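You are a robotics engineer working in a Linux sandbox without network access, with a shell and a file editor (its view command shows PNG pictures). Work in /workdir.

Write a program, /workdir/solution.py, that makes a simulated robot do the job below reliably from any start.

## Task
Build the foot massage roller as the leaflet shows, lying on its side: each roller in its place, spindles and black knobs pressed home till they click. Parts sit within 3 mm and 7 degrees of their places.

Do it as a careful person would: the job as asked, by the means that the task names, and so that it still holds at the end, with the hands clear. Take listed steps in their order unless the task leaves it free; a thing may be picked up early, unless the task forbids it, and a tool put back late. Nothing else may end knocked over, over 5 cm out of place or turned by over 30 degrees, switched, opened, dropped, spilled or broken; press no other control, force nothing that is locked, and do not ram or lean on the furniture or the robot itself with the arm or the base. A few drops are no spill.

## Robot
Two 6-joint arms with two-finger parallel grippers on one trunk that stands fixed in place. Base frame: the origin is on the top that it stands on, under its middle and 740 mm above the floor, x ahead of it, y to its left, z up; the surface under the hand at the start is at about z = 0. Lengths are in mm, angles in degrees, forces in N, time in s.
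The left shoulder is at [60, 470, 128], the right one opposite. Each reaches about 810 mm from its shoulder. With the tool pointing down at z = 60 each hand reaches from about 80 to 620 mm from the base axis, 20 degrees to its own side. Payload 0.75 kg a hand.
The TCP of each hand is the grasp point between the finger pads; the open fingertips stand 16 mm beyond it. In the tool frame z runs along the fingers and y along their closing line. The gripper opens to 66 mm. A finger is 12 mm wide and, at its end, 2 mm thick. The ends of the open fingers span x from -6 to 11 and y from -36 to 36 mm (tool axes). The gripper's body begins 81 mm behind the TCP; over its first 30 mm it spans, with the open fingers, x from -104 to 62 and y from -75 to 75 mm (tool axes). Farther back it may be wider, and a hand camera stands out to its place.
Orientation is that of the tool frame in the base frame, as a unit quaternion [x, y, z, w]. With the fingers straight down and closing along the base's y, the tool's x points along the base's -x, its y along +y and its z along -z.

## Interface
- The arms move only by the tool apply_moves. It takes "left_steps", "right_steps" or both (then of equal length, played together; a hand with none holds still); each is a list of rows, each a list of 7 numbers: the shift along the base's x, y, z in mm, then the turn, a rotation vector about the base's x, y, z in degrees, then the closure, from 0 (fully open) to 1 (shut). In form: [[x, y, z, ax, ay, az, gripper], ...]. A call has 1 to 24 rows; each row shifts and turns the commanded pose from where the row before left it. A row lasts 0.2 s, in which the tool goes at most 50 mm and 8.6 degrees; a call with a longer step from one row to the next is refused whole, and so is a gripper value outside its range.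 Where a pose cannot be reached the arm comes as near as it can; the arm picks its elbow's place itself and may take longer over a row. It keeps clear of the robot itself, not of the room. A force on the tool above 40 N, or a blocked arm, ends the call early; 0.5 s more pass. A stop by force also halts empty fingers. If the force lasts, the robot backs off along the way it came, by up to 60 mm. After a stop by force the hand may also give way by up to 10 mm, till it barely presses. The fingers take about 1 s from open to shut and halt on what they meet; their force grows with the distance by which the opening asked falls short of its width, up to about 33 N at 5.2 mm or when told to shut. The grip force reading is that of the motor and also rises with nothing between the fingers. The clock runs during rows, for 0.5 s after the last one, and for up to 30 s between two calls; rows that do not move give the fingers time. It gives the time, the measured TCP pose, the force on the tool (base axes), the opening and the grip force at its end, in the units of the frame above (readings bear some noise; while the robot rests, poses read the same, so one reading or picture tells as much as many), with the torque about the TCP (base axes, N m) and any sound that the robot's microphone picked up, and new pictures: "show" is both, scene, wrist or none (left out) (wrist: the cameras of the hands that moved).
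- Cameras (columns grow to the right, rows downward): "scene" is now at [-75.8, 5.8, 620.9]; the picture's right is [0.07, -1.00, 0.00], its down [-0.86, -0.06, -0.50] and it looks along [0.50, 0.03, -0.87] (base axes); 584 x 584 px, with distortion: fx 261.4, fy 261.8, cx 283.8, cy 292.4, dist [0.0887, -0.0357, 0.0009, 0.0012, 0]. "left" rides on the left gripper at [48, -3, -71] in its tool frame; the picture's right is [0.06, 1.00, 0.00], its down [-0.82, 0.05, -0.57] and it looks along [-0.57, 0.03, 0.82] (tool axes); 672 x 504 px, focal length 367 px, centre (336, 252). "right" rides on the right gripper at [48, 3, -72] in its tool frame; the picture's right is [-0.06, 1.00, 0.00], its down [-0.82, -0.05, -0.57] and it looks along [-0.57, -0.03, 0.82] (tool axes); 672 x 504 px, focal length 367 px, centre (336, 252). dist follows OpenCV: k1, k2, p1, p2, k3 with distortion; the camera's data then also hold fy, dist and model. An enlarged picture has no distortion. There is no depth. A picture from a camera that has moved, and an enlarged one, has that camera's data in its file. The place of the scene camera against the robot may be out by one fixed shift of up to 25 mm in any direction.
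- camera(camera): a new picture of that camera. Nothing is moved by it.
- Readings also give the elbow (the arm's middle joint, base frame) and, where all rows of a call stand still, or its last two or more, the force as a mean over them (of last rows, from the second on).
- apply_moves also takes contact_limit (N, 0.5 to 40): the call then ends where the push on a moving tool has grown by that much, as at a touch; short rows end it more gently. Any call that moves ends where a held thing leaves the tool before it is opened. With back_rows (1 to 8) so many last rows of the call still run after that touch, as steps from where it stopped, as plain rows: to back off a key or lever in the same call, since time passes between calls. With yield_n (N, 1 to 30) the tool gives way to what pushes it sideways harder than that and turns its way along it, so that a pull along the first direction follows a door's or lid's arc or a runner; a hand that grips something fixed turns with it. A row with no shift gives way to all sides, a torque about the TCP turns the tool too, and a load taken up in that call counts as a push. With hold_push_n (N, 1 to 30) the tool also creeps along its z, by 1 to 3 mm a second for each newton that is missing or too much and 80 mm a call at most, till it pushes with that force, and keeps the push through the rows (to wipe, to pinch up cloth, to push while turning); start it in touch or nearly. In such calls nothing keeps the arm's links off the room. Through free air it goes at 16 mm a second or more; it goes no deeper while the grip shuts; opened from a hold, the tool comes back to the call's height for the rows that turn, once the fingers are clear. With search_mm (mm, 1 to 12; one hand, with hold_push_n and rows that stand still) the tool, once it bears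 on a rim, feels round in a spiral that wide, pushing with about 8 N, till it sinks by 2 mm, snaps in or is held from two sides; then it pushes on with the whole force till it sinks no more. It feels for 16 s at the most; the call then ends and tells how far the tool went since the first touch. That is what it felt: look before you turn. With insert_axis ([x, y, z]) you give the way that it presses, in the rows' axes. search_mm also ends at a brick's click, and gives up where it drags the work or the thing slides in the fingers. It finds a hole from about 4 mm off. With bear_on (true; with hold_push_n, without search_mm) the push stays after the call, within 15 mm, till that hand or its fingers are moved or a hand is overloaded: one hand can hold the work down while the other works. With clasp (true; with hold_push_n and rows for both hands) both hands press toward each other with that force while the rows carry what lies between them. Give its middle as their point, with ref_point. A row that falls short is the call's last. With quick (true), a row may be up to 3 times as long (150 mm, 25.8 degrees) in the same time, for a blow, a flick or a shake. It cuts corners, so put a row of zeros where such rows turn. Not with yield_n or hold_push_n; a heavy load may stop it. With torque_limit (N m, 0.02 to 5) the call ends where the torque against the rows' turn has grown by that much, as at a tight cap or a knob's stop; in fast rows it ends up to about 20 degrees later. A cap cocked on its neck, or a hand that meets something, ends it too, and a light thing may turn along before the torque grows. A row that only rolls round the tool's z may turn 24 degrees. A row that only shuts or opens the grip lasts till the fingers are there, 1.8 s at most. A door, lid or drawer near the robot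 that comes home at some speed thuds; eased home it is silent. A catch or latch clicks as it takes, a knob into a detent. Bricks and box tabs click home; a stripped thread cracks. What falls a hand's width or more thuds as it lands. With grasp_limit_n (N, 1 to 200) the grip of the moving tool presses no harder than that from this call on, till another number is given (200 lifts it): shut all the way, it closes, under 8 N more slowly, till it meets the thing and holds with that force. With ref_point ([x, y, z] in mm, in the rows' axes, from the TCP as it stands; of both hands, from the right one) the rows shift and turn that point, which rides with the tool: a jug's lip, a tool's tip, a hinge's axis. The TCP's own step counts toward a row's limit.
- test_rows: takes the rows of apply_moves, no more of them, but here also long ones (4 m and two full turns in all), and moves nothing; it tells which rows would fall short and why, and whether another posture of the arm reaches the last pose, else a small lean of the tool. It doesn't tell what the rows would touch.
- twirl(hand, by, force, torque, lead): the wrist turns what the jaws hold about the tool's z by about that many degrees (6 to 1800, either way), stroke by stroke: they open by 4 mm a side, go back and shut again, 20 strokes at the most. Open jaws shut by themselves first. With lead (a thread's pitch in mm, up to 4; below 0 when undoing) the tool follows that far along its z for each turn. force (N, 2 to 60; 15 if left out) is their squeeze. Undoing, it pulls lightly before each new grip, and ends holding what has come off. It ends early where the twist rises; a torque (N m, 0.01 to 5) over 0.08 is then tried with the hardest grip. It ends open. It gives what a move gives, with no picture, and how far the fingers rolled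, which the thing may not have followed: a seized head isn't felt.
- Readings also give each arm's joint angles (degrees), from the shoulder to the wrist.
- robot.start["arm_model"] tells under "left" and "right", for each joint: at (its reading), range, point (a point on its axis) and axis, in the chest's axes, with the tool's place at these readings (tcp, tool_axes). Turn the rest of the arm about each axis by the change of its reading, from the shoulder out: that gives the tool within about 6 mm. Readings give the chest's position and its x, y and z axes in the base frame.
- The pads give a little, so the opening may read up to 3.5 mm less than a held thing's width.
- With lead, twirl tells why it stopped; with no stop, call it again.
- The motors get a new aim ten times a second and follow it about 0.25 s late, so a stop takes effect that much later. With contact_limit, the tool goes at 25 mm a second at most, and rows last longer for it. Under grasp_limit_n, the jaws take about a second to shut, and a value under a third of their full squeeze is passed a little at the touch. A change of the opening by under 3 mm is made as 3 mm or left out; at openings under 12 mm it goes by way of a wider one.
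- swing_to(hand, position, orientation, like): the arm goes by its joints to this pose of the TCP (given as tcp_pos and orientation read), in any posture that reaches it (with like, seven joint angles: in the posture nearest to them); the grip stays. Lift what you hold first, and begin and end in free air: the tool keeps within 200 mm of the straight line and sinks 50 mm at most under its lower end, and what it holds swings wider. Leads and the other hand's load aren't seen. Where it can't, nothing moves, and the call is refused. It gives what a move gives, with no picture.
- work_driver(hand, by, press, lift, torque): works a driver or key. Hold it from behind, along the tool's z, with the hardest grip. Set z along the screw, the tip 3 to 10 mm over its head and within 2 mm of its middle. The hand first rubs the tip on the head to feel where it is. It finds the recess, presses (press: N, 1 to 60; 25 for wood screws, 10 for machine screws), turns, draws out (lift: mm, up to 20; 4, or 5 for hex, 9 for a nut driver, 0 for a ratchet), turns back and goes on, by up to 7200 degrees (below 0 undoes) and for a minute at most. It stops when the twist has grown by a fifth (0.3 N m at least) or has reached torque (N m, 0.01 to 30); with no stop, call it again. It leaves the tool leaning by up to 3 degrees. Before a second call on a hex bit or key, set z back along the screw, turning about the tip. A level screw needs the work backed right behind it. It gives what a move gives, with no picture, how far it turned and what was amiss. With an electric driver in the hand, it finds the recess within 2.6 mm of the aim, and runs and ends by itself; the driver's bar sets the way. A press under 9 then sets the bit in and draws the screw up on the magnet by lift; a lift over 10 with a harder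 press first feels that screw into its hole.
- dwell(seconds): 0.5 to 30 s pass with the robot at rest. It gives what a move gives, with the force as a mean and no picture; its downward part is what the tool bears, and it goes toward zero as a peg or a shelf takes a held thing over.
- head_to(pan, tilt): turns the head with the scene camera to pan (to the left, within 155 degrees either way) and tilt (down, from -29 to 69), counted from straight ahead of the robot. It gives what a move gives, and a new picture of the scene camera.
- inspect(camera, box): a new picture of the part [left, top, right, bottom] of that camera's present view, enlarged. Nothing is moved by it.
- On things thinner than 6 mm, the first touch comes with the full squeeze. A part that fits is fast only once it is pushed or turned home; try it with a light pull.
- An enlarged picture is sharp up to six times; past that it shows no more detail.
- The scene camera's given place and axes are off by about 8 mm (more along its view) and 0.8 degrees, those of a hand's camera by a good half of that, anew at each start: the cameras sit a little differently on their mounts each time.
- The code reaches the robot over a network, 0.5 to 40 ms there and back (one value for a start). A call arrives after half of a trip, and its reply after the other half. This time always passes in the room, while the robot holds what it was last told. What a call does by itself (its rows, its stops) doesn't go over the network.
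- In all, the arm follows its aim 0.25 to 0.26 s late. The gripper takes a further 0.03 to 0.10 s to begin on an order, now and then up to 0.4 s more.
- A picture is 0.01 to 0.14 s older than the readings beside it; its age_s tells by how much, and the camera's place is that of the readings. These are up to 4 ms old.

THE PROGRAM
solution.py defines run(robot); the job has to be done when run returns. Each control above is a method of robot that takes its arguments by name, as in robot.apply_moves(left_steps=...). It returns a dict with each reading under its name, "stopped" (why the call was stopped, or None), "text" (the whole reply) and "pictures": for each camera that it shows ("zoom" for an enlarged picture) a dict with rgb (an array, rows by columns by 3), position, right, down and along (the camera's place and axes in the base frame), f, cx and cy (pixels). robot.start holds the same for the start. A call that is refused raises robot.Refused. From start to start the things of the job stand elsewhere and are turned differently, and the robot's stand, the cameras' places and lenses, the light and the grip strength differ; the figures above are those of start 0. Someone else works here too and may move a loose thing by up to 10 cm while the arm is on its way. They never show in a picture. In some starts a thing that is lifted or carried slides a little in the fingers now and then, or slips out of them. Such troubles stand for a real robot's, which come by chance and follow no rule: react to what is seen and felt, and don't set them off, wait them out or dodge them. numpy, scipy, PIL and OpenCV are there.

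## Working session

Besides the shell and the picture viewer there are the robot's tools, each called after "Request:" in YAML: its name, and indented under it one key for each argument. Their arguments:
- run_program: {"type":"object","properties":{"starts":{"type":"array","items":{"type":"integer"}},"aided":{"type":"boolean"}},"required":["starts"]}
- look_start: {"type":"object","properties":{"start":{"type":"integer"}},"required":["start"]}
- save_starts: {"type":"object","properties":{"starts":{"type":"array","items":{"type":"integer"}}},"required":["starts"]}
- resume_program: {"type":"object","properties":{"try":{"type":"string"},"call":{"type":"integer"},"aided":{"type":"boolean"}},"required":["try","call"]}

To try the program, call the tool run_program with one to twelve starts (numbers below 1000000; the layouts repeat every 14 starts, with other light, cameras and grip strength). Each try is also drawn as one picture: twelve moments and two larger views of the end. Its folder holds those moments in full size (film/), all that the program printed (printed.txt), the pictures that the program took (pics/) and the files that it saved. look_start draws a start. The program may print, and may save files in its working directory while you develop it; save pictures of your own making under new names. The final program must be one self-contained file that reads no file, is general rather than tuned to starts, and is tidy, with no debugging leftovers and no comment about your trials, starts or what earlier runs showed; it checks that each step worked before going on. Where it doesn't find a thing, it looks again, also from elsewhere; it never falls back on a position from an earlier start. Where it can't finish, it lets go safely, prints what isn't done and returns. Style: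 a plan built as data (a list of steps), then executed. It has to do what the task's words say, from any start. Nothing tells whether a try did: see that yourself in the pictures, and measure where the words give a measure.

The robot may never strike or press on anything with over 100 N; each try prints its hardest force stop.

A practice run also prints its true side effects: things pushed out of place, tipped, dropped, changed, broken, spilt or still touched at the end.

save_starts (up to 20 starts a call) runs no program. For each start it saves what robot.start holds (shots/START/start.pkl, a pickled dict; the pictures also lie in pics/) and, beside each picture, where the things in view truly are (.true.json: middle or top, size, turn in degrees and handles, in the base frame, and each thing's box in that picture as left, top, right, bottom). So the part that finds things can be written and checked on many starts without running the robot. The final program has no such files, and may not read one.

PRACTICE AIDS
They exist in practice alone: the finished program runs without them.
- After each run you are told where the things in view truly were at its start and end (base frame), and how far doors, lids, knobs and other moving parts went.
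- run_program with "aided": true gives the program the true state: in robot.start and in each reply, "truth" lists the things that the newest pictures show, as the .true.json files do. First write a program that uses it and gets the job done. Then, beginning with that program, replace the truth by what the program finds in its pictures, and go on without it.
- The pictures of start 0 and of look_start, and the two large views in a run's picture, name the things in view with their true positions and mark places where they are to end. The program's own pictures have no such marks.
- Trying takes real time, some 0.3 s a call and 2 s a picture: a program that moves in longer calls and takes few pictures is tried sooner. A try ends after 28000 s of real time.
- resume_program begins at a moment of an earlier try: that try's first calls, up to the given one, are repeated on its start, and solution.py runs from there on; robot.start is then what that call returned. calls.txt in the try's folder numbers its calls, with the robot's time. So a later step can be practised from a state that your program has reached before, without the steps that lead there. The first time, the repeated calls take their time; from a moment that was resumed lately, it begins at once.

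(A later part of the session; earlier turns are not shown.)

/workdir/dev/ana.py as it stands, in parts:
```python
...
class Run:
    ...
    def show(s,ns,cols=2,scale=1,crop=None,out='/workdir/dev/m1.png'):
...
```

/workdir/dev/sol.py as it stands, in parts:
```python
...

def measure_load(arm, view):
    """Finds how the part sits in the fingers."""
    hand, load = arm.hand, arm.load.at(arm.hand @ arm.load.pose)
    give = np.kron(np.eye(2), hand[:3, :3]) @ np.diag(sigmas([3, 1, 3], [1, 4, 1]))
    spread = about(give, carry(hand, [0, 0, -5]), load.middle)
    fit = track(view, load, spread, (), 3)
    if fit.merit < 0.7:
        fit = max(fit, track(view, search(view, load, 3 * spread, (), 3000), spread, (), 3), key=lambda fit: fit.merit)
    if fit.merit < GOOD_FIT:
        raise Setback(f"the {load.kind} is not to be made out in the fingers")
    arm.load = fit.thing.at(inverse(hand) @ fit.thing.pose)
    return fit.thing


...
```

```bash
cd /workdir/runs; cut -c1-150 035*/trace.txt | grep -v "spot\|settled\|survey\|took" | cut -c1-125 | sed 's/measure_//; s/  */ /g' | awk '/pale cheek \(/{f=1} f||/dip|wiggle|enter|STEP/' | tail -150
```

```text
 518 0 STEP the spool roller of layer 1 on spindle 3 (cpu 1)
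 534 798 dip 8.4 [236. -30.1 142.7] F-5.9
 534 798 enter True miss[ 0.8 0.5 5.2 2.1 -1.4 -0. ] F-5.9
 546 816 STEP the studded roller of layer 1 on spindle 4 (cpu 4)
 575 852 dip 8.7 [241.6 -80.4 143.9] F-0.3
 575 852 enter True miss[-0.2 -0.7 4.6 1.5 -2. 0.9] F-0.3
 588 870 STEP the ribbed roller of layer 2 on spindle 1 (cpu 6)
 608 899 dip 6.9 [212.5 64.6 141.9] F-1.7
 608 899 enter True miss[-0. 0.6 6.1 -1. -1.1 1.3] F-1.7
 622 920 STEP the studded roller of layer 2 on spindle 2 (cpu 9)
 643 951 dip 8.2 [226.7 16.9 144.2] F4.3
 643 951 enter True miss[ 0.8 0.2 3.8 0.2 -0.7 -0.2] F4.3
 655 968 STEP the spool roller of layer 2 on spindle 3 (cpu 12)
 672 994 dip 7.4 [236.7 -33.5 143.3] F2.0
 672 994 enter True miss[-0. 0.9 4.6 0.6 -0.2 0.6] F2.0
 684 1011 STEP the ball roller of layer 2 on spindle 4 (cpu 14)
 704 1038 dip 7.1 [241.1 -82.6 144.4] F-0.7
 704 1038 enter True miss[-0.3 -1. 3.9 -0.2 -0.6 0.4] F-0.7
 717 1056 STEP the ball roller of layer 3 on spindle 1 (cpu 16)
 736 1081 dip 7.6 [212.4 63.4 144.6] F2.7
 736 1081 enter True miss[-0.7 0.1 3.7 -0.2 -0.6 0.7] F2.7
 747 1096 STEP the ribbed roller of layer 3 on spindle 2 (cpu 18)
 767 1126 dip 8.5 [226.7 15.7 143.7] F2.3
 767 1126 enter True miss[ 0. -0.1 3.9 1. 0.1 -1.5] F2.3
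 778 1141 STEP the studded roller of layer 3 on spindle 4 (cpu 20)
 795 1168 dip 7.5 [240.3 -83.1 144.5] F2.0
 796 1169 wiggle [240.3 -83.1 144.4] F0.7
 797 1170 wiggle [240.3 -83. 144.2] F0.8
 797 1170 enter True miss[-0.3 -0.5 3.7 -0.5 -0. 1.2] F0.8
 809 1186 STEP the pale cheek (cpu 22)
 809 1186 move pale cheek [ 378.1 -379.5 6.8] right tilt0 J[ 16. 8.9 121.9 0.7 49.6 7.5] -> dark cheek [226.6 
 827 1216 load pale cheek e0.87 c0.79 s0.62 d[-0.1 -1. 0.8][-0.6 -0. 0. ]
 827 1216 host dark cheek e0.61 c0.82 s1.00 d[-0.3 -0.2 0.4][ 0.1 -0. -0.1]
 833 1222 dip 6.9 [225.8 -10.6 147.6] F3.6
 834 1223 dip 5.0 [225.9 -10.7 147.4] F0.9
 835 1224 wiggle [226.4 -10.6 143.7] F-0.9
 835 1224 enter True miss[-0.2 0.5 4.4 0.4 -0.9 -0.1] F-0.9
 836 1224 load pale cheek e0.91 c0.88 s0.62 d[-0. 0. -0.1][-0.1 -0. 0. ]
 838 1226 lowered miss[ 0.4 0.2 -1.1 -0.5 0.2 -0.1] F3.3 J[ 69.5 25.9 69. 0.8 84.1 149.5]
 847 1242 STEP knob 1 (cpu 24)
 847 1242 move knob [ 253.8 -191.5 9.5] right tilt20 J[ 43.9 7. 127.7 29.1 42.8 -90.7] -> dark cheek [211.3 64. 
 863 1268 load knob e0.88 c0.85 s0.68 d[-0. 0.2 -0.9][1.7 0.3 0. ]
 863 1268 host dark cheek e0.57 c0.89 s0.84 d[-0.4 0.4 -0.8][-0.1 -0. -0.1]
 876 1281 dip 7.9 [211.4 65.4 146. ] F2.1
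 877 1282 dip 4.8 [211.5 65.4 145.8] F2.5
 878 1283 wiggle [211.4 64.3 143.3] F5.5
 879 1284 wiggle [211.2 64.8 142.6] F2.0
 879 1284 enter True miss[-0.3 -0.2 4.2 -0.1 -0.1 -1.5] F2.0
 880 1284 load knob e0.87 c0.48 s0.66 d[ 0.1 -0.1 -0.2][ 2.1 0.6 -0. ]
 880 1284 load knob e0.46 c0.79 s0.92 d[-0. 0.2 -0.1][ 0. 0. -0.]
 882 1286 lowered miss[-0.8 -0.2 -1.7 -1.1 1.1 -0.3] F-0.2 J[ 71.5 29.9 60.8 7.9 74. -30. ]
 890 1297 STEP pressing home knob 1 (cpu 27)
 894 1304 host dark cheek e0.76 c0.82 s0.98 d[-0. 0.5 0.5][0.1 0. 0.1]
 897 1307 bear_down left [210.7 64.5 158.7] J[-69. 16.5 78.1 -1.1 87.3 10.8] F2.9
 902 1312 ! snap None
 908 1320 STEP knob 2 (cpu 28)
 908 1320 move knob [ 263.5 -242.8 9.5] right tilt10 J[ 41.8 3.6 130.1 14.3 45.8 -87.6] -> dark cheek [226.1 15.9 
 921 1343 load knob e0.80 c0.69 s0.61 d[ 0. -0.2 1.1][ 1.9 -0.4 -0. ]
 921 1343 host dark cheek e0.54 c0.77 s1.00 d[-0.3 0.3 -0.1][ 0. -0. 0.]
 931 1352 dip 8.1 [226.6 17.8 147.2] F4.2
 932 1353 dip 5.1 [226.6 17.7 147.1] F5.0
 933 1354 dip -3.5 [226.8 17. 151.7] F3.1
 939 1360 dip 6.3 [225.7 17.7 147.5] F5.3
 940 1361 dip 5.4 [225.9 17.6 147.4] F2.6
 941 1362 dip -3.5 [226.2 16.5 148. ] F-5.0
 942 1362 dip -3.5 [226.2 16.6 148.4] F-5.3
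 943 1364 dip -3.5 [226.2 16.7 148.8] F-3.8
 947 1367 dip 7.1 [226.3 16.3 141.5] F-1.8
 947 1367 enter True miss[-0.7 -0.1 6.1 0.2 -0.6 -0.4] F-1.8
 948 1367 load knob e0.86 c0.40 s0.61 d[-0. 0.1 0. ][-1.8 0.2 0. ]
 948 1367 load knob e0.51 c0.69 s0.81 d[ 0.2 0.4 -0.4][ 2. -0.3 -0. ]
 950 1370 lowered miss[-0.9 -0.3 -0.9 1.6 -0.8 -0.3] F8.2 J[ 70.1 26.8 65.1 2.7 80.3 -10.1]
 958 1380 STEP pressing home knob 2 (cpu 31)
 962 1388 host dark cheek e0.57 c0.56 s1.00 d[-0.1 0.1 1.1][ 0. -0. 0.2]
 967 1393 bear_down left [226. 16.3 159.2] J[-69.6 26.4 62.6 0.5 92. -70.6] F4.4
 972 1398 ! snap None
 978 1406 STEP knob 3 (cpu 32)
 978 1406 move knob [ 290.6 -316.2 9.5] right tilt0 J[ 33.5 0.6 133.3 0.5 46.6 4.8] -> dark cheek [235.5 -32.6 1
 992 1426 load knob e0.97 c0.71 s0.67 d[ 0.5 -0.6 1.6][ 2.3 1.9 -0. ]
 992 1426 host dark cheek e0.61 c0.82 s1.00 d[-0.4 0.1 -0.2][ 0. -0. 0.1]
 996 1430 dip 6.5 [236. -32.7 143.2] F1.7
 996 1430 enter True miss[-0.8 0.1 4.2 -0. -0.6 -0.3] F1.7
 997 1430 load knob e0.90 c0.55 s0.66 d[ 0.1 -0.2 0.4][-0.2 -0.3 0. ]
1000 1433 lowered miss[-1. 0.4 -2.4 -0.1 -0.7 -0.1] F3.9 J[ 69. 24.5 68.4 -1.1 88.7 -61. ]
1008 1444 STEP pressing home knob 3 (cpu 34)
1012 1452 host dark cheek e0.74 c0.72 s0.97 d[-0.1 0.2 -0.1][-0. 0. -0.1]
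1015 1455 bear_down right [234.9 -32.5 159.5] J[ 67.7 23.2 67.5 2. 89.6 -60.5] F7.1
1018 1458 ! snap None
1024 1466 STEP knob 4 (cpu 35)
1024 1466 move knob [ 278. -145.6 9.5] right tilt30 J[ 40.7 18.3 113.8 38.6 54.4 -112.1] -> dark cheek [240.1 
1037 1491 load knob e0.73 c0.92 s0.63 d[ 0.1 -0.1 0.3][1.1 0.3 0. ]
1037 1491 host dark cheek e0.57 c0.56 s1.00 d[0.3 0.1 0.6][ 0.1 0. -0. ]
1041 1495 dip 7.7 [241. -82.2 141.4] F-2.3
1041 1495 enter True miss[-0.5 -0.4 6.9 1.6 -1. -0.9] F-2.3
1042 1495 load knob e0.76 c0.67 s0.63 d[ 0.1 -0.6 0.5][ 0.9 0.2 -0. ]
1043 1496 lowered miss[-0.3 -0.5 -0.6 1. -1.6 -0.9] F1.2 J[ 55.2 2.8 103.9 25.2 57.5 -55.9]
1050 1506 STEP pressing home knob 4 (cpu 37)
1054 1513 host dark cheek e0.55 c0.56 s1.00 d[-0. -0.5 0.7][0. 0.2 0.3]
1059 1518 bear_down right [242.2 -82.9 160.1] J[64.3 14.7 80.3 0.6 86. 55.4] F3.3
1063 1522 ! snap None
```

View /workdir/runs/035_start5/film.png

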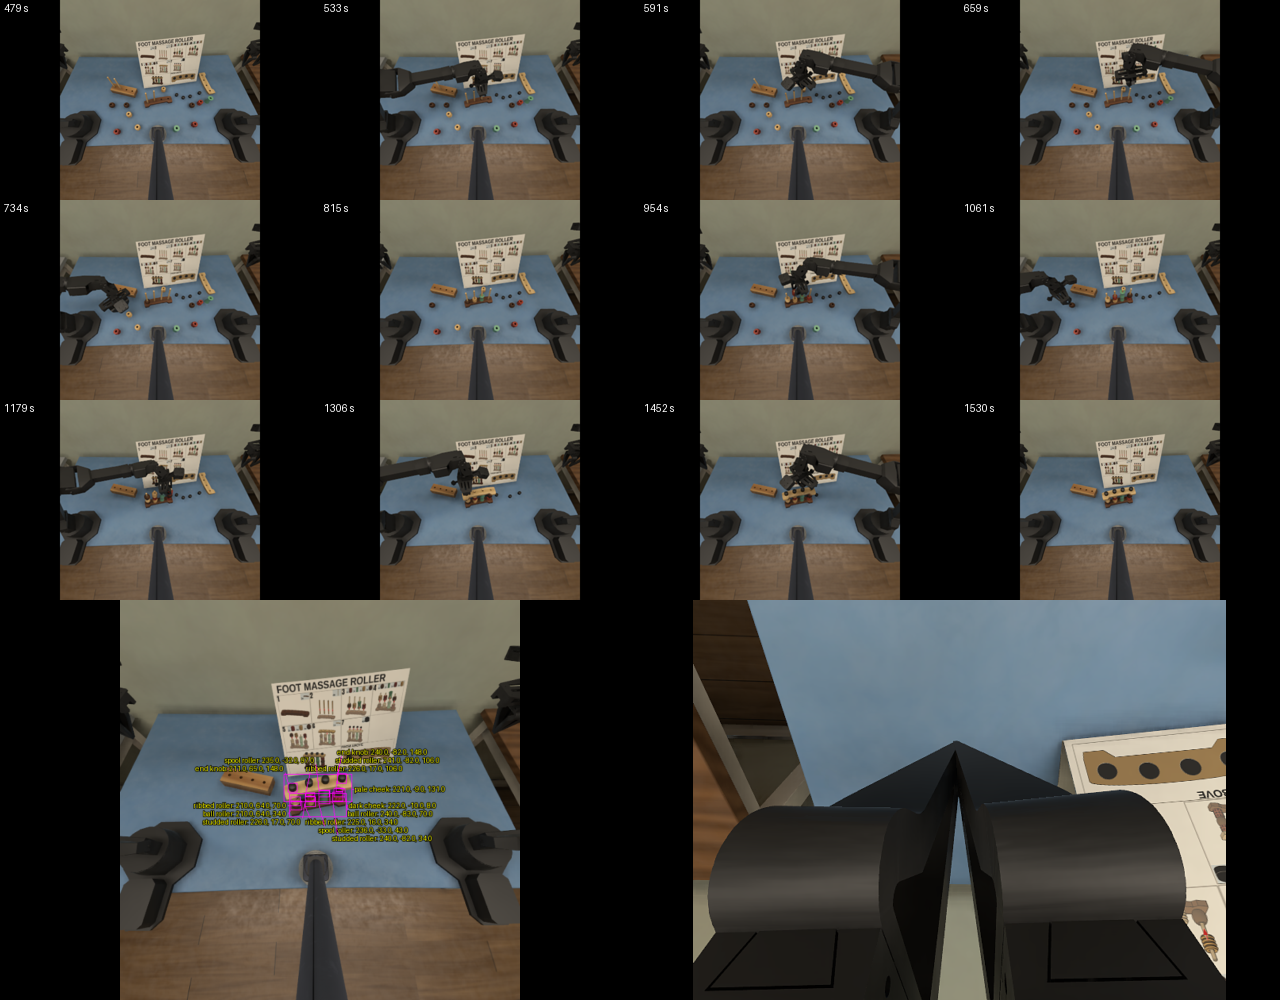

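```bash
cd /workdir/dev; python3 -c "
from ana import *
R=Run('035');R.show([827,921,962,1054])"; ls ../runs/00[1-3]*/pics | head -40; ls ..
```

```text
../runs/002_start5/pics:
000_left.json
000_left.png
000_right.json
000_right.png
000_scene.json
000_scene.png
001_scene.json
001_scene.png
002_zoom.json
002_zoom.png
003_zoom.json
003_zoom.png
004_zoom.json
004_zoom.png
005_zoom.json
005_zoom.png
006_zoom.json
006_zoom.png

../runs/003_start5/pics:
000_left.json
000_left.png
000_right.json
000_right.png
000_scene.json
000_scene.png
003_left.json
003_left.png
005_left.json
005_left.png
006_zoom.json
006_zoom.png
007_zoom.json
007_zoom.png
051_left.json
051_left.png
055_left.json
055_left.png
057_left.json
dev
pics
runs
shots
solution.py
start0
```

View /workdir/dev/m1.png

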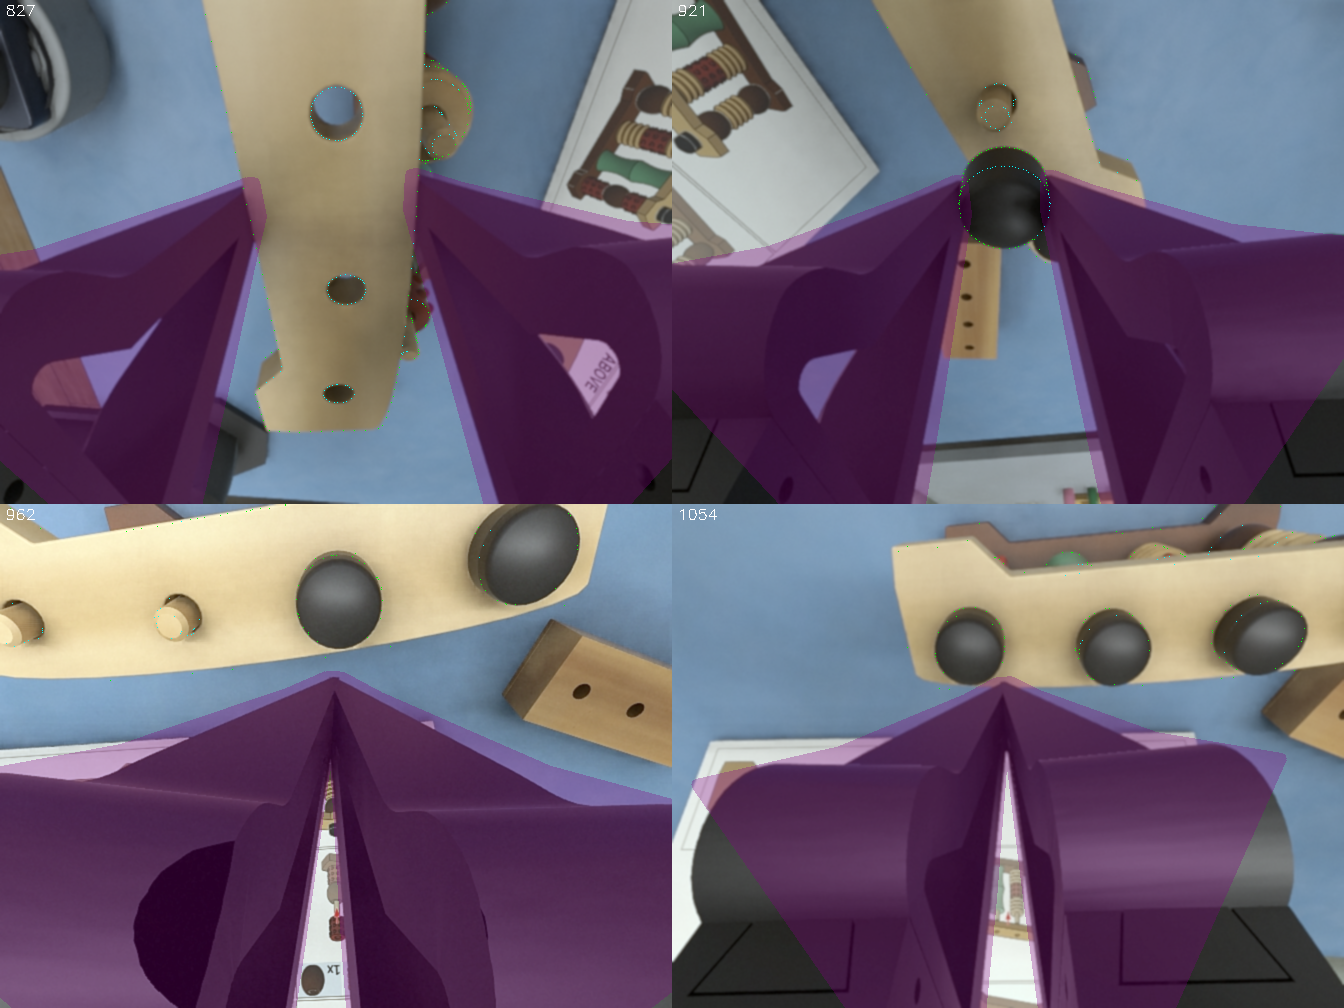

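```bash
cd /workdir/dev; wc -l src/*; cat src/00_head.py src/10_shapes.py src/20_views.py
```

```text
  101 src/00_head.py
  197 src/10_shapes.py
  256 src/20_views.py
  258 src/30_arm.py
  197 src/40_survey.py
   80 src/50_routes.py
  125 src/60_calibration.py
  199 src/70_planning.py
  188 src/80_handling.py
  250 src/90_job.py
 1851 total
"""Builds the foot massage roller on its dark cheek, in the order of the leaflet.

Lengths are in mm. Poses are 4 x 4 matrices in the base frame. A twist is a shift
(mm) followed by a rotation vector (rad).
"""
import functools
import itertools
from collections import Counter, namedtuple

import cv2
import numpy as np
from scipy.spatial.transform import Rotation

DEG = np.pi / 180


class Setback(Exception):
    """An attempt at a step went wrong; the step may be tried again."""


class Gone(Setback):
    """A part is not where it was seen."""

    def __init__(self, thing):
        super().__init__(f"the {thing.kind} is no longer where it was")


# ---------------------------------------------------------------- geometry

def shift(x=0.0, y=0.0, z=0.0):
    pose = np.eye(4)
    pose[:3, 3] = x, y, z
    return pose


def turn(axis, degrees):
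    i, j = {"x": (1, 2), "y": (2, 0), "z": (0, 1)}[axis]
    pose = np.eye(4)
    pose[i, i] = pose[j, j] = np.cos(degrees * DEG)
    pose[j, i] = np.sin(degrees * DEG)
    pose[i, j] = -pose[j, i]
    return pose


def frame(rotation, position):
    pose = shift(*position)
    pose[:3, :3] = rotation
    return pose


def inverse(pose):
    return frame(pose[:3, :3].T, -pose[:3, 3] @ pose[:3, :3])


def carry(pose, points):
    return np.asarray(points, float) @ pose[:3, :3].T + pose[:3, 3]


def screw(twist, pivot=np.zeros(3)):
    """The motion that turns about the pivot and shifts it."""
    rotation = Rotation.from_rotvec(twist[3:]).as_matrix()
    return frame(rotation, pivot + twist[:3] - rotation @ pivot)


def twist_between(start, goal):
    rotation = Rotation.from_matrix(goal[:3, :3] @ start[:3, :3].T)
    return np.r_[goal[:3, 3] - start[:3, 3], rotation.as_rotvec()]


def about(twists, old, new):
    """Twists (columns) about one pivot, told about another."""
    return np.vstack([twists[:3] + np.cross(twists[3:].T, new - old).T, twists[3:]])


def sigmas(shifts, degrees):
    """A twist's worth of tolerances or uncertainties."""
    return np.r_[np.ones(3) * shifts, np.ones(3) * degrees * DEG]


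def unit(vectors):
    return vectors / np.maximum(np.linalg.norm(vectors, axis=-1, keepdims=True), 1e-9)


def span(low, high, step):
    return np.linspace(low, high, max(2, int(np.ceil(abs(high - low) / step)) + 1))


def grid(*axes):
    return np.stack(np.meshgrid(*axes, indexing="ij"), -1).reshape(-1, len(axes))


def ring(radius, z, step):
    """Points round a level circle, and their outward directions; a bore has a radius below zero."""
    angles = span(0, 2 * np.pi, step / max(abs(radius), step))[:-1]
    outward = np.c_[np.cos(angles), np.sin(angles), 0 * angles]
    return outward * radius + [0, 0, z], outward


def ramp(value, low, high):
    return np.clip((value - low) / (high - low), 0, 1)


# ---------------------------------------------------------------- shapes of the parts

class Shape:
    """A solid of one colour, standing on z = 0.

    skin holds points all over it, marks the middles of its bores, and creases the
    points, outward directions and upward senses of its sharp level edges.
    """

    def __init__(self, colour, skin, creases, marks):
        self.colour, self.skin, self.marks = colour, skin, np.array(marks, float).reshape(-1, 3)
        self.low, self.high = skin.min(0), skin.max(0)
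        self.height = self.high[2]
        self.middle = np.array([0, 0, self.height / 2])
        self.crease_points, self.crease_outward = map(np.vstack, zip(*creases))

    def edges(self, eye):
        """Points on the edges that an eye may see, with their normals across the view."""
        along = np.cross([0, 0, 1], self.crease_outward)
        normals = unit(np.cross(along, self.crease_points - eye))
        upper = np.where(self.crease_points[:, 2:] > self.height / 2, 1, -1)
        away = self.crease_outward + upper * [0, 0, 1]
        return self.crease_points, normals * np.sign((normals * away).sum(1, keepdims=True))


class Turned(Shape):
    """A solid of revolution: profile lists (z, radius), rims its sharp edges; bumps may stand out from it."""

    def __init__(self, colour, profile, rims, bore=0.0, bumps=0.0):
        profile = np.array(profile, float)
        self.z, self.radius = profile.T
        self.bore, self.bumps, height = bore, bumps, self.z[-1]
        creases = [ring(radius, z, 0.7) for z, radius in rims]
        circles = [(self.radius_at(z) + bumps, z) for z in span(0, height, 1.5)]
        circles += [(r, height) for r in span(0, self.radius[-1], 1.5)]
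        circles += [(r, 0) for r in span(0, self.radius[0], 1.5)]
        skin = np.vstack([ring(r, z, 1.5)[0] for r, z in circles])
        super().__init__(colour, skin, creases, [0, 0, height])
        lengths = np.r_[0, np.cumsum(np.linalg.norm(np.diff(profile, axis=0), axis=1))]
        steps = span(0, lengths[-1], lengths[-1] / 500)
        self.wall = np.c_[np.interp(steps, lengths, self.z), np.interp(steps, lengths, self.radius)]
        slopes = cv2.GaussianBlur(np.gradient(self.wall, axis=0), (1, 0), 0, sigmaY=7, borderType=cv2.BORDER_REPLICATE)
        self.wall_normals = unit(slopes[:, ::-1] * [-1, 1])

    def radius_at(self, z):
        return np.interp(z, self.z, self.radius, left=-1, right=-1)

    def contains(self, points):
        radius = np.hypot(points[..., 0], points[..., 1])
        return (radius >= self.bore) & (radius < self.radius_at(points[..., 2]))

    def edges(self, eye):
        """The sharp edges, and the lines along which the view grazes the wall."""
        (z, radius), (up, out) = self.wall.T, self.wall_normals.T
        cosine = (radius * out + (z - eye[2]) * up) / (np.hypot(*eye[:2]) * out + 1e-9)
        grazed = np.flatnonzero((abs(cosine) < 1) & (self.bumps == 0))
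        angles = np.arctan2(eye[1], eye[0]) + np.outer([1, -1], np.arccos(cosine[grazed])).ravel()
        outward, both = np.c_[np.cos(angles), np.sin(angles)], np.tile(grazed, 2)
        points, normals = super().edges(eye)
        return (np.vstack([points, np.c_[outward * radius[both, None], z[both]]]),
                np.vstack([normals, np.c_[outward * out[both, None], up[both]]]))


class Roller(Turned):
    def __init__(self, colour, height, radius, bumps=0.0):
        rims = [(0, radius(0)), (height, radius(height)), (1, -5.6), (height - 1, -5.6)]
        super().__init__(colour, [(z, radius(z)) for z in span(0, height, 0.5)], rims, 5.6, bumps)


class Board(Shape):
    """A flat board with an anticlockwise outline and round holes."""

    def __init__(self, colour, outline, height, holes=(), mouth=0.0):
        outline = np.array(outline, float)
        self.corner = outline.min(0) - 1
        self.plan = np.zeros(((outline.max(0) - self.corner) * 4 + 5).astype(int)[::-1], np.uint8)
        cv2.fillPoly(self.plan, [np.round((outline - self.corner) * 4).astype(np.int32)], 1)
        creases, sides = [], []
        for a, b in zip(outline, np.roll(outline, -1, 0)):
            line = a + (b - a) * span(0, 1, 1.5 / np.linalg.norm(b - a))[:-1, None]
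            outward = np.tile(unit(np.array([b[1] - a[1], a[0] - b[0], 0])), (len(line), 1))
            sides += [np.c_[line, np.full(len(line), z)] for z in span(0, height, 3)]
            creases += [(np.c_[line, np.full(len(line), z)][1::3], outward[1::3]) for z in (0, height)]
        for x, y in holes:
            points, outward = ring(-mouth, height, 0.7)
            creases.append((points + [x, y, 0], outward))
        self.height = height
        faces = grid(*(span(low, high, 1.5) for low, high in zip(outline.min(0), outline.max(0))), [0, height])
        skin = np.vstack(sides + [faces[self.contains(faces)]])
        super().__init__(colour, skin, creases, [(x, y, height) for x, y in holes])

    def contains(self, points):
        cells = np.round((points[..., :2] - self.corner) * 4).astype(int)
        cells = np.clip(cells, 0, np.array(self.plan.shape[::-1]) - 1)
        return (self.plan[cells[..., 1], cells[..., 0]] > 0) & (points[..., 2] >= 0) & (points[..., 2] <= self.height)


HOLES = [(-75, 0), (-25, 5), (25, 5), (75, 0)]
CHEEK = [(-100, -19), (-98, -31), (-72, -31), (-60, -19), (60, -19), (72, -31), (98, -31), (100, -19)]
CHEEK += [(100 * np.cos(a), 14 + 10 * np.sin(a)) for a in span(0, np.pi, 0.2)]
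RACK_HOLES = [(-66, 0), (-22, 0), (22, 0), (66, 0)]
RACK_SLOTS = [shift(x, y, 6) for x, y in RACK_HOLES]
SHAPES = {
    "dark cheek": Board("dark", CHEEK, 16, HOLES, 5.4),
    "pale cheek": Board("pale", CHEEK, 14, HOLES, 5.7),
    "rack": Board("brown", [(-90, -30), (90, -30), (90, 30), (-90, 30)], 40, RACK_HOLES, 5.5),
    "spindle": Turned("pale", [(0, 3.5), (1.5, 5), (142.5, 5), (144, 3.5)], [(0, 3.5), (144, 3.5)]),
    "ball roller": Roller("dark", 36, lambda z: np.sqrt(18.4 ** 2 - 0.672 * (z - 18) ** 2)),
    "ribbed roller": Roller("pale", 36, lambda z: 14.3 + 2.7 * abs(np.sin(np.pi * z / 18))),
    "studded roller": Roller("red", 36, lambda z: 14.2, bumps=2.8),
    "spool roller": Roller("green", 54, lambda z: 13 + 4 * (z / 27 - 1) ** 2),
    "knob": Turned("black", [(0, 12)] + [(10 + 9 * np.sin(a) ** 0.9, 12 * np.cos(a) ** 0.9) for a in span(0, 1.5, 0.1)],
                   [(0, 12), (0, -5.5), (10, 12)]),
}


class Thing:
    """A part, or several that are joined, somewhere in the room."""

    def __init__(self, kind, pose, pieces=None):
        self.kind, self.pose, self.shape = kind, pose, SHAPES[kind]
        self.pieces = pieces or [(self.shape, np.eye(4))]

    def at(self, pose):
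        return Thing(self.kind, pose, self.pieces)

    @property
    def middle(self):
        return carry(self.pose, self.shape.middle)

    @property
    def upright(self):
        return self.pose[2, 2] > 0.9

    @property
    def solids(self):
        return [(shape, self.pose @ place) for shape, place in self.pieces]

    @property
    def skin(self):
        return np.vstack([carry(pose, shape.skin) for shape, pose in self.solids])

    def clashes_with(self, other):
        core = carry(self.pose, self.shape.skin[::9] * 0.8 + self.shape.middle * 0.2)
        return any(shape.contains(carry(inverse(pose), core)).mean() > 0.3 for shape, pose in other.solids)


def one_of(things, kind):
    return next((thing for thing in things if thing.kind == kind), None)


def rays_blocked(eye, points, solids, beyond=-1.0):
    """Which rays from the eye meet one of the solids before they are that far past their point."""
    blocked = np.zeros(len(points), bool)
    for shape, pose in solids:
        origin = carry(inverse(pose), eye)
        rays = carry(inverse(pose), points) - origin
        length = np.linalg.norm(rays, axis=1)
        rays = rays / length[:, None] + 1e-9
        a, b = (shape.low - origin) / rays, (shape.high - origin) / rays
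        enter = np.maximum(np.minimum(a, b).max(1), 0)
        leave = np.minimum(np.maximum(a, b).min(1), length + beyond)
        near = np.flatnonzero((enter < leave) & ~blocked)
        steps = np.linspace(enter[near], leave[near], 26)[1:-1]
        blocked[near] = shape.contains(origin + rays[near] * steps[..., None]).any(0)
    return blocked


# ---------------------------------------------------------------- shape of the hand
# The hand's frame has the tool's axes and lies between the very ends of the fingers.

FINGERTIP = shift(3.2, 0, 16)
FINGER_SECTIONS = np.array([  # z, x from, x to, y from, y to (y counted from the pad)
    [-88, -24, 17, 6.5, 27], [-66, -32, 25, 6, 27], [-46, -24, 15, 4, 24],
    [-16, -11.7, 8.3, 1.4, 9], [0, -5.3, 5.3, 0, 2]])
HAND_BLOCKS = [  # rail, its top plate, camera, second camera mount, motor, wrist
    ((-25, 18), (-77, 77), (-117, -89)), ((-41, 28), (-52, 52), (-125, -114)),
    ((18, 58), (-13, 13), (-118, -89)), ((-122, -40), (-25, 25), (-154, -110)),
    ((-45, 25), (-25, 25), (-160, -116)), ((-38, 32), (-35, 35), (-245, -160))]


def finger_section(z, gap):
    x0, x1, y0, y1 = (np.interp(z, FINGER_SECTIONS[:, 0], FINGER_SECTIONS[:, i]) for i in range(1, 5))
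    return (x0, x1), (y0 + gap / 2, y1 + gap / 2), (z, z)


def block_skin(block, step):
    points = grid(*(span(low, high, step) for low, high in block))
    return np.unique(points[np.isclose(points[:, :, None], np.array(block)).any((1, 2))], axis=0)


@functools.lru_cache(64)
def hand_skin(gap):
    finger = np.vstack([block_skin(finger_section(z, gap), 7) for z in span(-88, 0, 6)])
    return np.vstack([finger, finger * [1, -1, 1]] + [block_skin(block, 9) for block in HAND_BLOCKS])


# ---------------------------------------------------------------- pictures

MAT_COLOUR = np.array([95, 125, 155], np.float32)


def given_pose(picture):
    axes = np.c_[picture["right"], picture["down"], picture["along"]]
    return frame(Rotation.from_matrix(axes).as_matrix(), picture["position"])


def colour_masks(image):
    """How well each pixel fits each of the colours on the table, from 0 to 1."""
    red, green, blue = cv2.split(np.log((image + 6) / (MAT_COLOUR + 6)))
    unlike_mat = np.hypot(red - green, green - blue)
    hue = np.arctan2(green - blue, red - green) / DEG
    light = image.mean(2) / MAT_COLOUR.mean()

    def hues(low, high):
        return ramp(hue, low - 2, low + 2) * (1 - ramp(hue, high - 2, high + 2))

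    greyish = hues(5, 80) * (1 - ramp(unlike_mat, 0.42, 0.5))
    masks = {
        "mat": (1 - ramp(unlike_mat, 0.1, 0.18)) * ramp(light, 0.15, 0.25),
        "red": hues(-5, 28) * ramp(unlike_mat, 0.15, 0.35),
        "dark": hues(27, 48) * ramp(unlike_mat, 0.22, 0.4) * (1 - ramp(light, 1.0, 1.3)),
        "pale": hues(48, 80) * ramp(unlike_mat, 0.25, 0.42) * ramp(light, 0.12, 0.25),
        "brown": hues(38, 65) * ramp(unlike_mat, 0.22, 0.4),
        "green": hues(80, 170) * ramp(unlike_mat, 0.1, 0.2),
        "black": greyish * ramp(unlike_mat, 0.08, 0.18) * (1 - ramp(light, 0.65, 0.9)),
        "white": greyish * ramp(unlike_mat, 0.2, 0.28) * ramp(light, 0.95, 1.15)}
    return {name: mask.astype(np.float32) for name, mask in masks.items()}


def sample(image, pixels, outside=0, method=cv2.INTER_LINEAR):
    if not pixels.size:
        return np.zeros(pixels.shape[:-1] + image.shape[2:])
    table = np.clip(pixels, -9, 9999).astype(np.float32).reshape(len(pixels), -1, 2)
    return cv2.remap(image, table, None, method, borderValue=outside).reshape(pixels.shape[:-1] + image.shape[2:])


def paint_hull(mask, pixels, value, margin=0):
    hull = cv2.convexHull(np.round(np.clip(pixels, -9999, 9999)).astype(np.int32))
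    cv2.fillConvexPoly(mask, hull, value)
    cv2.polylines(mask, [hull], True, value, 2 * margin + 1)


def balanced(rgb):
    """The picture with its exposure and colour cast set right by the table's mat."""
    image = rgb.astype(np.float32)
    pixels = cv2.blur(image, (4, 4))[::4, ::4].reshape(-1, 3)
    bluish = pixels[(pixels[:, 2] > 1.1 * pixels[:, 0] + 3) & (pixels[:, 2] > pixels[:, 1]) & (pixels[:, 1] > 45)]
    return image * (MAT_COLOUR / np.median(bluish, 0) if len(bluish) > 100 else 1)


class Lens:
    """A camera without distortion at some pose; hidden marks the pixels that tell nothing."""

    def __init__(self, picture, pose):
        self.pose, self.focal = pose, picture["f"]
        self.centre = np.array([picture["cx"], picture["cy"]]) - 0.5
        self.hidden = np.zeros(picture["rgb"].shape[:2], np.uint8)

    @property
    def eye(self):
        return self.pose[:3, 3]

    def project(self, points):
        local = (points - self.eye) @ self.pose[:3, :3]
        return local[..., :2] / np.maximum(local[..., 2:], 1e-3) * self.focal + self.centre

    def pixel_rates(self, points, pivot=np.zeros(3)):
        """How the pixels of the points answer a twist about the pivot."""
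        local = (points - self.eye) @ self.pose[:3, :3]
        across = self.pose[:3, :2].T - (local[:, :2] / local[:, 2:])[..., None] * self.pose[:3, 2]
        rates = across * (self.focal / local[:, 2])[:, None, None]
        return np.concatenate([rates, np.cross((points - pivot)[:, None], rates)], 2)

    def at_height(self, pixels, z):
        rays = np.c_[(pixels - self.centre) / self.focal, np.ones(len(pixels))] @ self.pose[:3, :3].T
        return self.eye + rays * (self.eye[2] - z) / np.maximum(-rays[:, 2:], 0.05)

    def pixels_per_mm(self, point):
        return self.focal / max((point - self.eye) @ self.pose[:3, 2], 20)

    def shows(self, points):
        return sample(self.hidden, self.project(points), 1, cv2.INTER_NEAREST) == 0

    def hide_fingers(self, hand, gap):
        levels = [-66, -46, -16, 0]
        for side, pair in itertools.product((1, -1), zip(levels, levels[1:])):
            corners = np.vstack([grid(*finger_section(z, gap)) for z in pair]) * [1, side, 1]
            paint_hull(self.hidden, self.project(carry(hand, corners)), 1, 4)


class View(Lens):
    """A picture, sorted into colours."""

    def __init__(self, picture, pose):
        super().__init__(picture, pose)
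        self.image = cv2.GaussianBlur(balanced(picture["rgb"]), (0, 0), 0.7)
        self.masks = colour_masks(cv2.GaussianBlur(self.image, (0, 0), 0.8))
        self.blurred = {}

    def mask(self, colour, blur):
        """The colour's mask, blurred, and undecided where the picture tells nothing."""
        if (colour, blur) not in self.blurred:
            mask = np.where(self.hidden, np.float32(0.3), self.masks[colour])
            self.blurred[colour, blur] = cv2.GaussianBlur(mask, (0, 0), blur)
        return self.blurred[colour, blur]

    def near_edges(self, blur):
        """One on the picture's edges, fading to zero beside them."""
        if blur not in self.blurred:
            edges = cv2.Canny(np.uint8(np.log(self.image / 40 + 1).clip(0, 2.1) * 120), 10, 24, L2gradient=True)
            distance = cv2.distanceTransform(np.uint8(edges == 0), cv2.DIST_L2, 3)
            self.blurred[blur] = np.where(self.hidden, np.float32(0.4), np.exp(-0.5 * (distance / (1.5 * blur)) ** 2))
        return self.blurred[blur]


# ---------------------------------------------------------------- fitting a thing to a picture

Outline = namedtuple("Outline", "points normals colours rim")


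class Fit(namedtuple("Fit", "thing edges colour share")):
    """A thing as a picture shows it: how well its edges and colours fit, and what share of it is in sight."""

    @property
    def merit(self):
        return (self.edges + self.colour) / 2 * ramp(self.share, 0.08, 0.2)


def outline_of(thing, view, others, most=450):
    """The thing's edges that nothing stands in front of; rim marks those where its colour ends."""
    solids, parts = thing.solids, []
    for shape, pose in solids:
        points, normals = shape.edges(carry(inverse(pose), view.eye))
        parts.append((carry(pose, points), normals @ pose[:3, :3].T, np.full(len(points), shape.colour)))
    points, normals, colours = map(np.concatenate, zip(*parts))
    cells = np.c_[view.project(points) / max(1.2 * view.pixels_per_mm(thing.middle), 2), points @ view.pose[:3, 2] / 12]
    some = np.unique(np.floor(cells) @ [1e8, 1e4, 1], return_index=True)[1]
    some = np.random.default_rng(0).permutation(some)
    if len(some) > 2 * most:
        some = some[np.argsort(~view.shows(points[some]), kind="stable")[:2 * most]]
    points, normals, colours = points[some], normals[some], colours[some]
    solids = solids + [solid for other in others for solid in other.solids]
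    some = ~rays_blocked(view.eye, points + 0.3 * normals, solids, -1.5)
    points, normals, colours = points[some], normals[some], colours[some]
    rim = np.ones(len(points), bool)
    for colour in set(colours):
        own = colours == colour
        alike = [solid for solid in solids if solid[0].colour == colour]
        rim[own] = ~rays_blocked(view.eye, points[own] + 2 * normals[own], alike, 300)
    return Outline(points, normals, colours, rim)


def swept(view, points, twists, pivot):
    """The pixels of the points after each of the twists."""
    rotations = Rotation.from_rotvec(twists[:, 3:]).as_matrix().transpose(0, 2, 1)
    return view.project((points - pivot) @ rotations + pivot + twists[:, None, :3])


def colour_scores(view, outline, twists, pivot, blur):
    """For each twist of an outline: is there its colour inside it, and none outside?"""
    reach = max(2 * blur / view.pixels_per_mm(pivot), 1.2)
    chosen = np.flatnonzero(outline.rim)[:120]
    scores = np.zeros(len(twists))
    for colour in set(outline.colours[chosen]):
        own = chosen[outline.colours[chosen] == colour]
        for offset, weight in ((-min(reach, 4), 1), (reach, -0.6)):
            pixels = swept(view, outline.points[own] + offset * outline.normals[own], twists, pivot)
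            scores += weight * sample(view.mask(colour, blur), pixels, 0.3).sum(1)
    return scores / max(len(chosen), 1)


def search(view, thing, spread, others, tries=300, seed=0):
    """Finds the thing roughly, by colours and edges. The columns of spread are twists of one standard deviation."""
    random = np.random.default_rng(seed)
    outline, pivot = outline_of(thing, view, others, 200), thing.middle
    if not outline.rim.any():
        return thing
    rates = view.pixel_rates(outline.points[:40], pivot) @ spread
    best, scatter = np.zeros(spread.shape[1]), np.eye(spread.shape[1])
    for _ in range(12):
        width = np.sqrt(np.median(((rates @ scatter) ** 2).sum((1, 2))))
        if width < 1.5:
            break
        samples = np.vstack([best, best + random.standard_normal((tries, len(best))) @ scatter.T])
        twists, blur = samples @ spread.T, 2 ** int(np.clip(np.log2(width / 3), 0, 3))
        scores = colour_scores(view, outline, twists, pivot, blur) - 0.004 * (samples ** 2).sum(1)
        scores += 0.7 * sample(view.near_edges(blur), swept(view, outline.points[:120], twists, pivot), 0.4).mean(1)
        leaders = samples[np.argsort(-scores)[:20]]
        best = leaders[0]
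        scatter = np.linalg.cholesky(0.6 * np.cov(leaders.T) + 0.1 * scatter @ scatter.T)
    return thing.at(screw(spread @ best, pivot) @ thing.pose)


def nearest_edges(view, outline, reach):
    """Looks across the outline for edges: their distance in pixels, their strength, and the normals."""
    pixels = view.project(outline.points)
    normals = unit(view.project(outline.points + 0.1 * outline.normals) - pixels)
    steps = np.arange(-2 * reach - 3, 2 * reach + 4) / 2
    lines = pixels[:, None] + steps[:, None] * normals[:, None]
    along = normals[:, None, ::-1] * [1, -1]
    profile = sum(sample(view.image, lines + k * along) for k in (-1.5, 0, 1.5)) / 3
    slope = np.linalg.norm(profile[:, 2:] - profile[:, :-2], axis=2)
    level = np.linalg.norm(profile[:, 1:-1], axis=2) + 40
    peak = (slope[:, 1:-1] >= slope[:, :-2]) & (slope[:, 1:-1] > slope[:, 2:])
    contrast = slope[:, 1:-1] / level[:, 1:-1] * peak
    index = np.argmax(np.sqrt(contrast) * np.exp(-0.5 * (steps[2:-2] / reach) ** 2), 1)
    rows = np.arange(len(pixels))
    before, top, after = (slope[rows, index + k] for k in range(3))
    distance = steps[index + 2] + np.clip(0.25 * (after - before) / (2 * top - before - after + 1e-6), -0.5, 0.5)
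    return distance, ramp(contrast[rows, index], 0.008, 0.035), normals


def fit_edges(view, thing, expected, spread, others):
    """Draws the thing's outline onto the picture's edges, held loosely to the expected pose."""
    pivot = expected.middle
    state = np.linalg.lstsq(spread, twist_between(expected.pose @ shift(*thing.shape.middle),
                                                  thing.pose @ shift(*thing.shape.middle)), rcond=None)[0]
    fine = max(0.7, 0.25 * view.pixels_per_mm(pivot))
    for reach, renew in ((5, True), (4, False), (3, True), (3, False), (2, False), (2, False)):
        moved = expected.at(screw(spread @ state, pivot) @ expected.pose)
        if renew:
            whole, start = outline_of(moved, view, others), moved.pose
        motion = moved.pose @ inverse(start)
        outline = whole._replace(points=carry(motion, whole.points))
        shown = view.shows(outline.points)
        outline = Outline(*(field[shown] for field in outline))
        if shown.sum() < 15:
            return Fit(expected, 0.0, 0.0, 0.0)
        distance, strength, normals = nearest_edges(view, outline, int(round(reach * max(fine, 1))))
        rates = np.einsum("ni,nij->nj", normals, view.pixel_rates(outline.points, moved.middle)) @ spread
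        step = np.zeros(len(state))
        for scale in np.array([2, 1, 0.5, 0.5]) * reach * fine / 2:
            weights = strength / (1 + ((distance - rates @ step) / scale) ** 2) ** 2 / (2 * fine) ** 2
            information = rates.T @ (rates * weights[:, None]) + np.eye(len(state))
            step = np.linalg.solve(information, rates.T @ (weights * distance) - state)
        state = state + step
    edges = np.mean(strength * np.exp(-0.5 * ((distance - rates @ step) / (1.3 * fine)) ** 2))
    colour = colour_scores(view, outline, np.zeros((1, 6)), moved.middle, 1)[0]
    return Fit(expected.at(screw(spread @ state, pivot) @ expected.pose), edges, colour, shown.sum() / min(len(shown), 300))


def track(view, thing, spread, others=(), searches=1):
    """The best fit of a thing that is about where it is expected."""
    guesses = [search(view, thing, spread, others, 300 * searches, seed) for seed in range(searches)]
    guesses += [thing] * (searches > 1)
    return max((fit_edges(view, guess, thing, spread, others) for guess in guesses), key=lambda fit: fit.merit)


def on_table(mm, degrees):
    return np.diag(sigmas([mm, mm, 0.3], [0.15, 0.15, degrees]))
```

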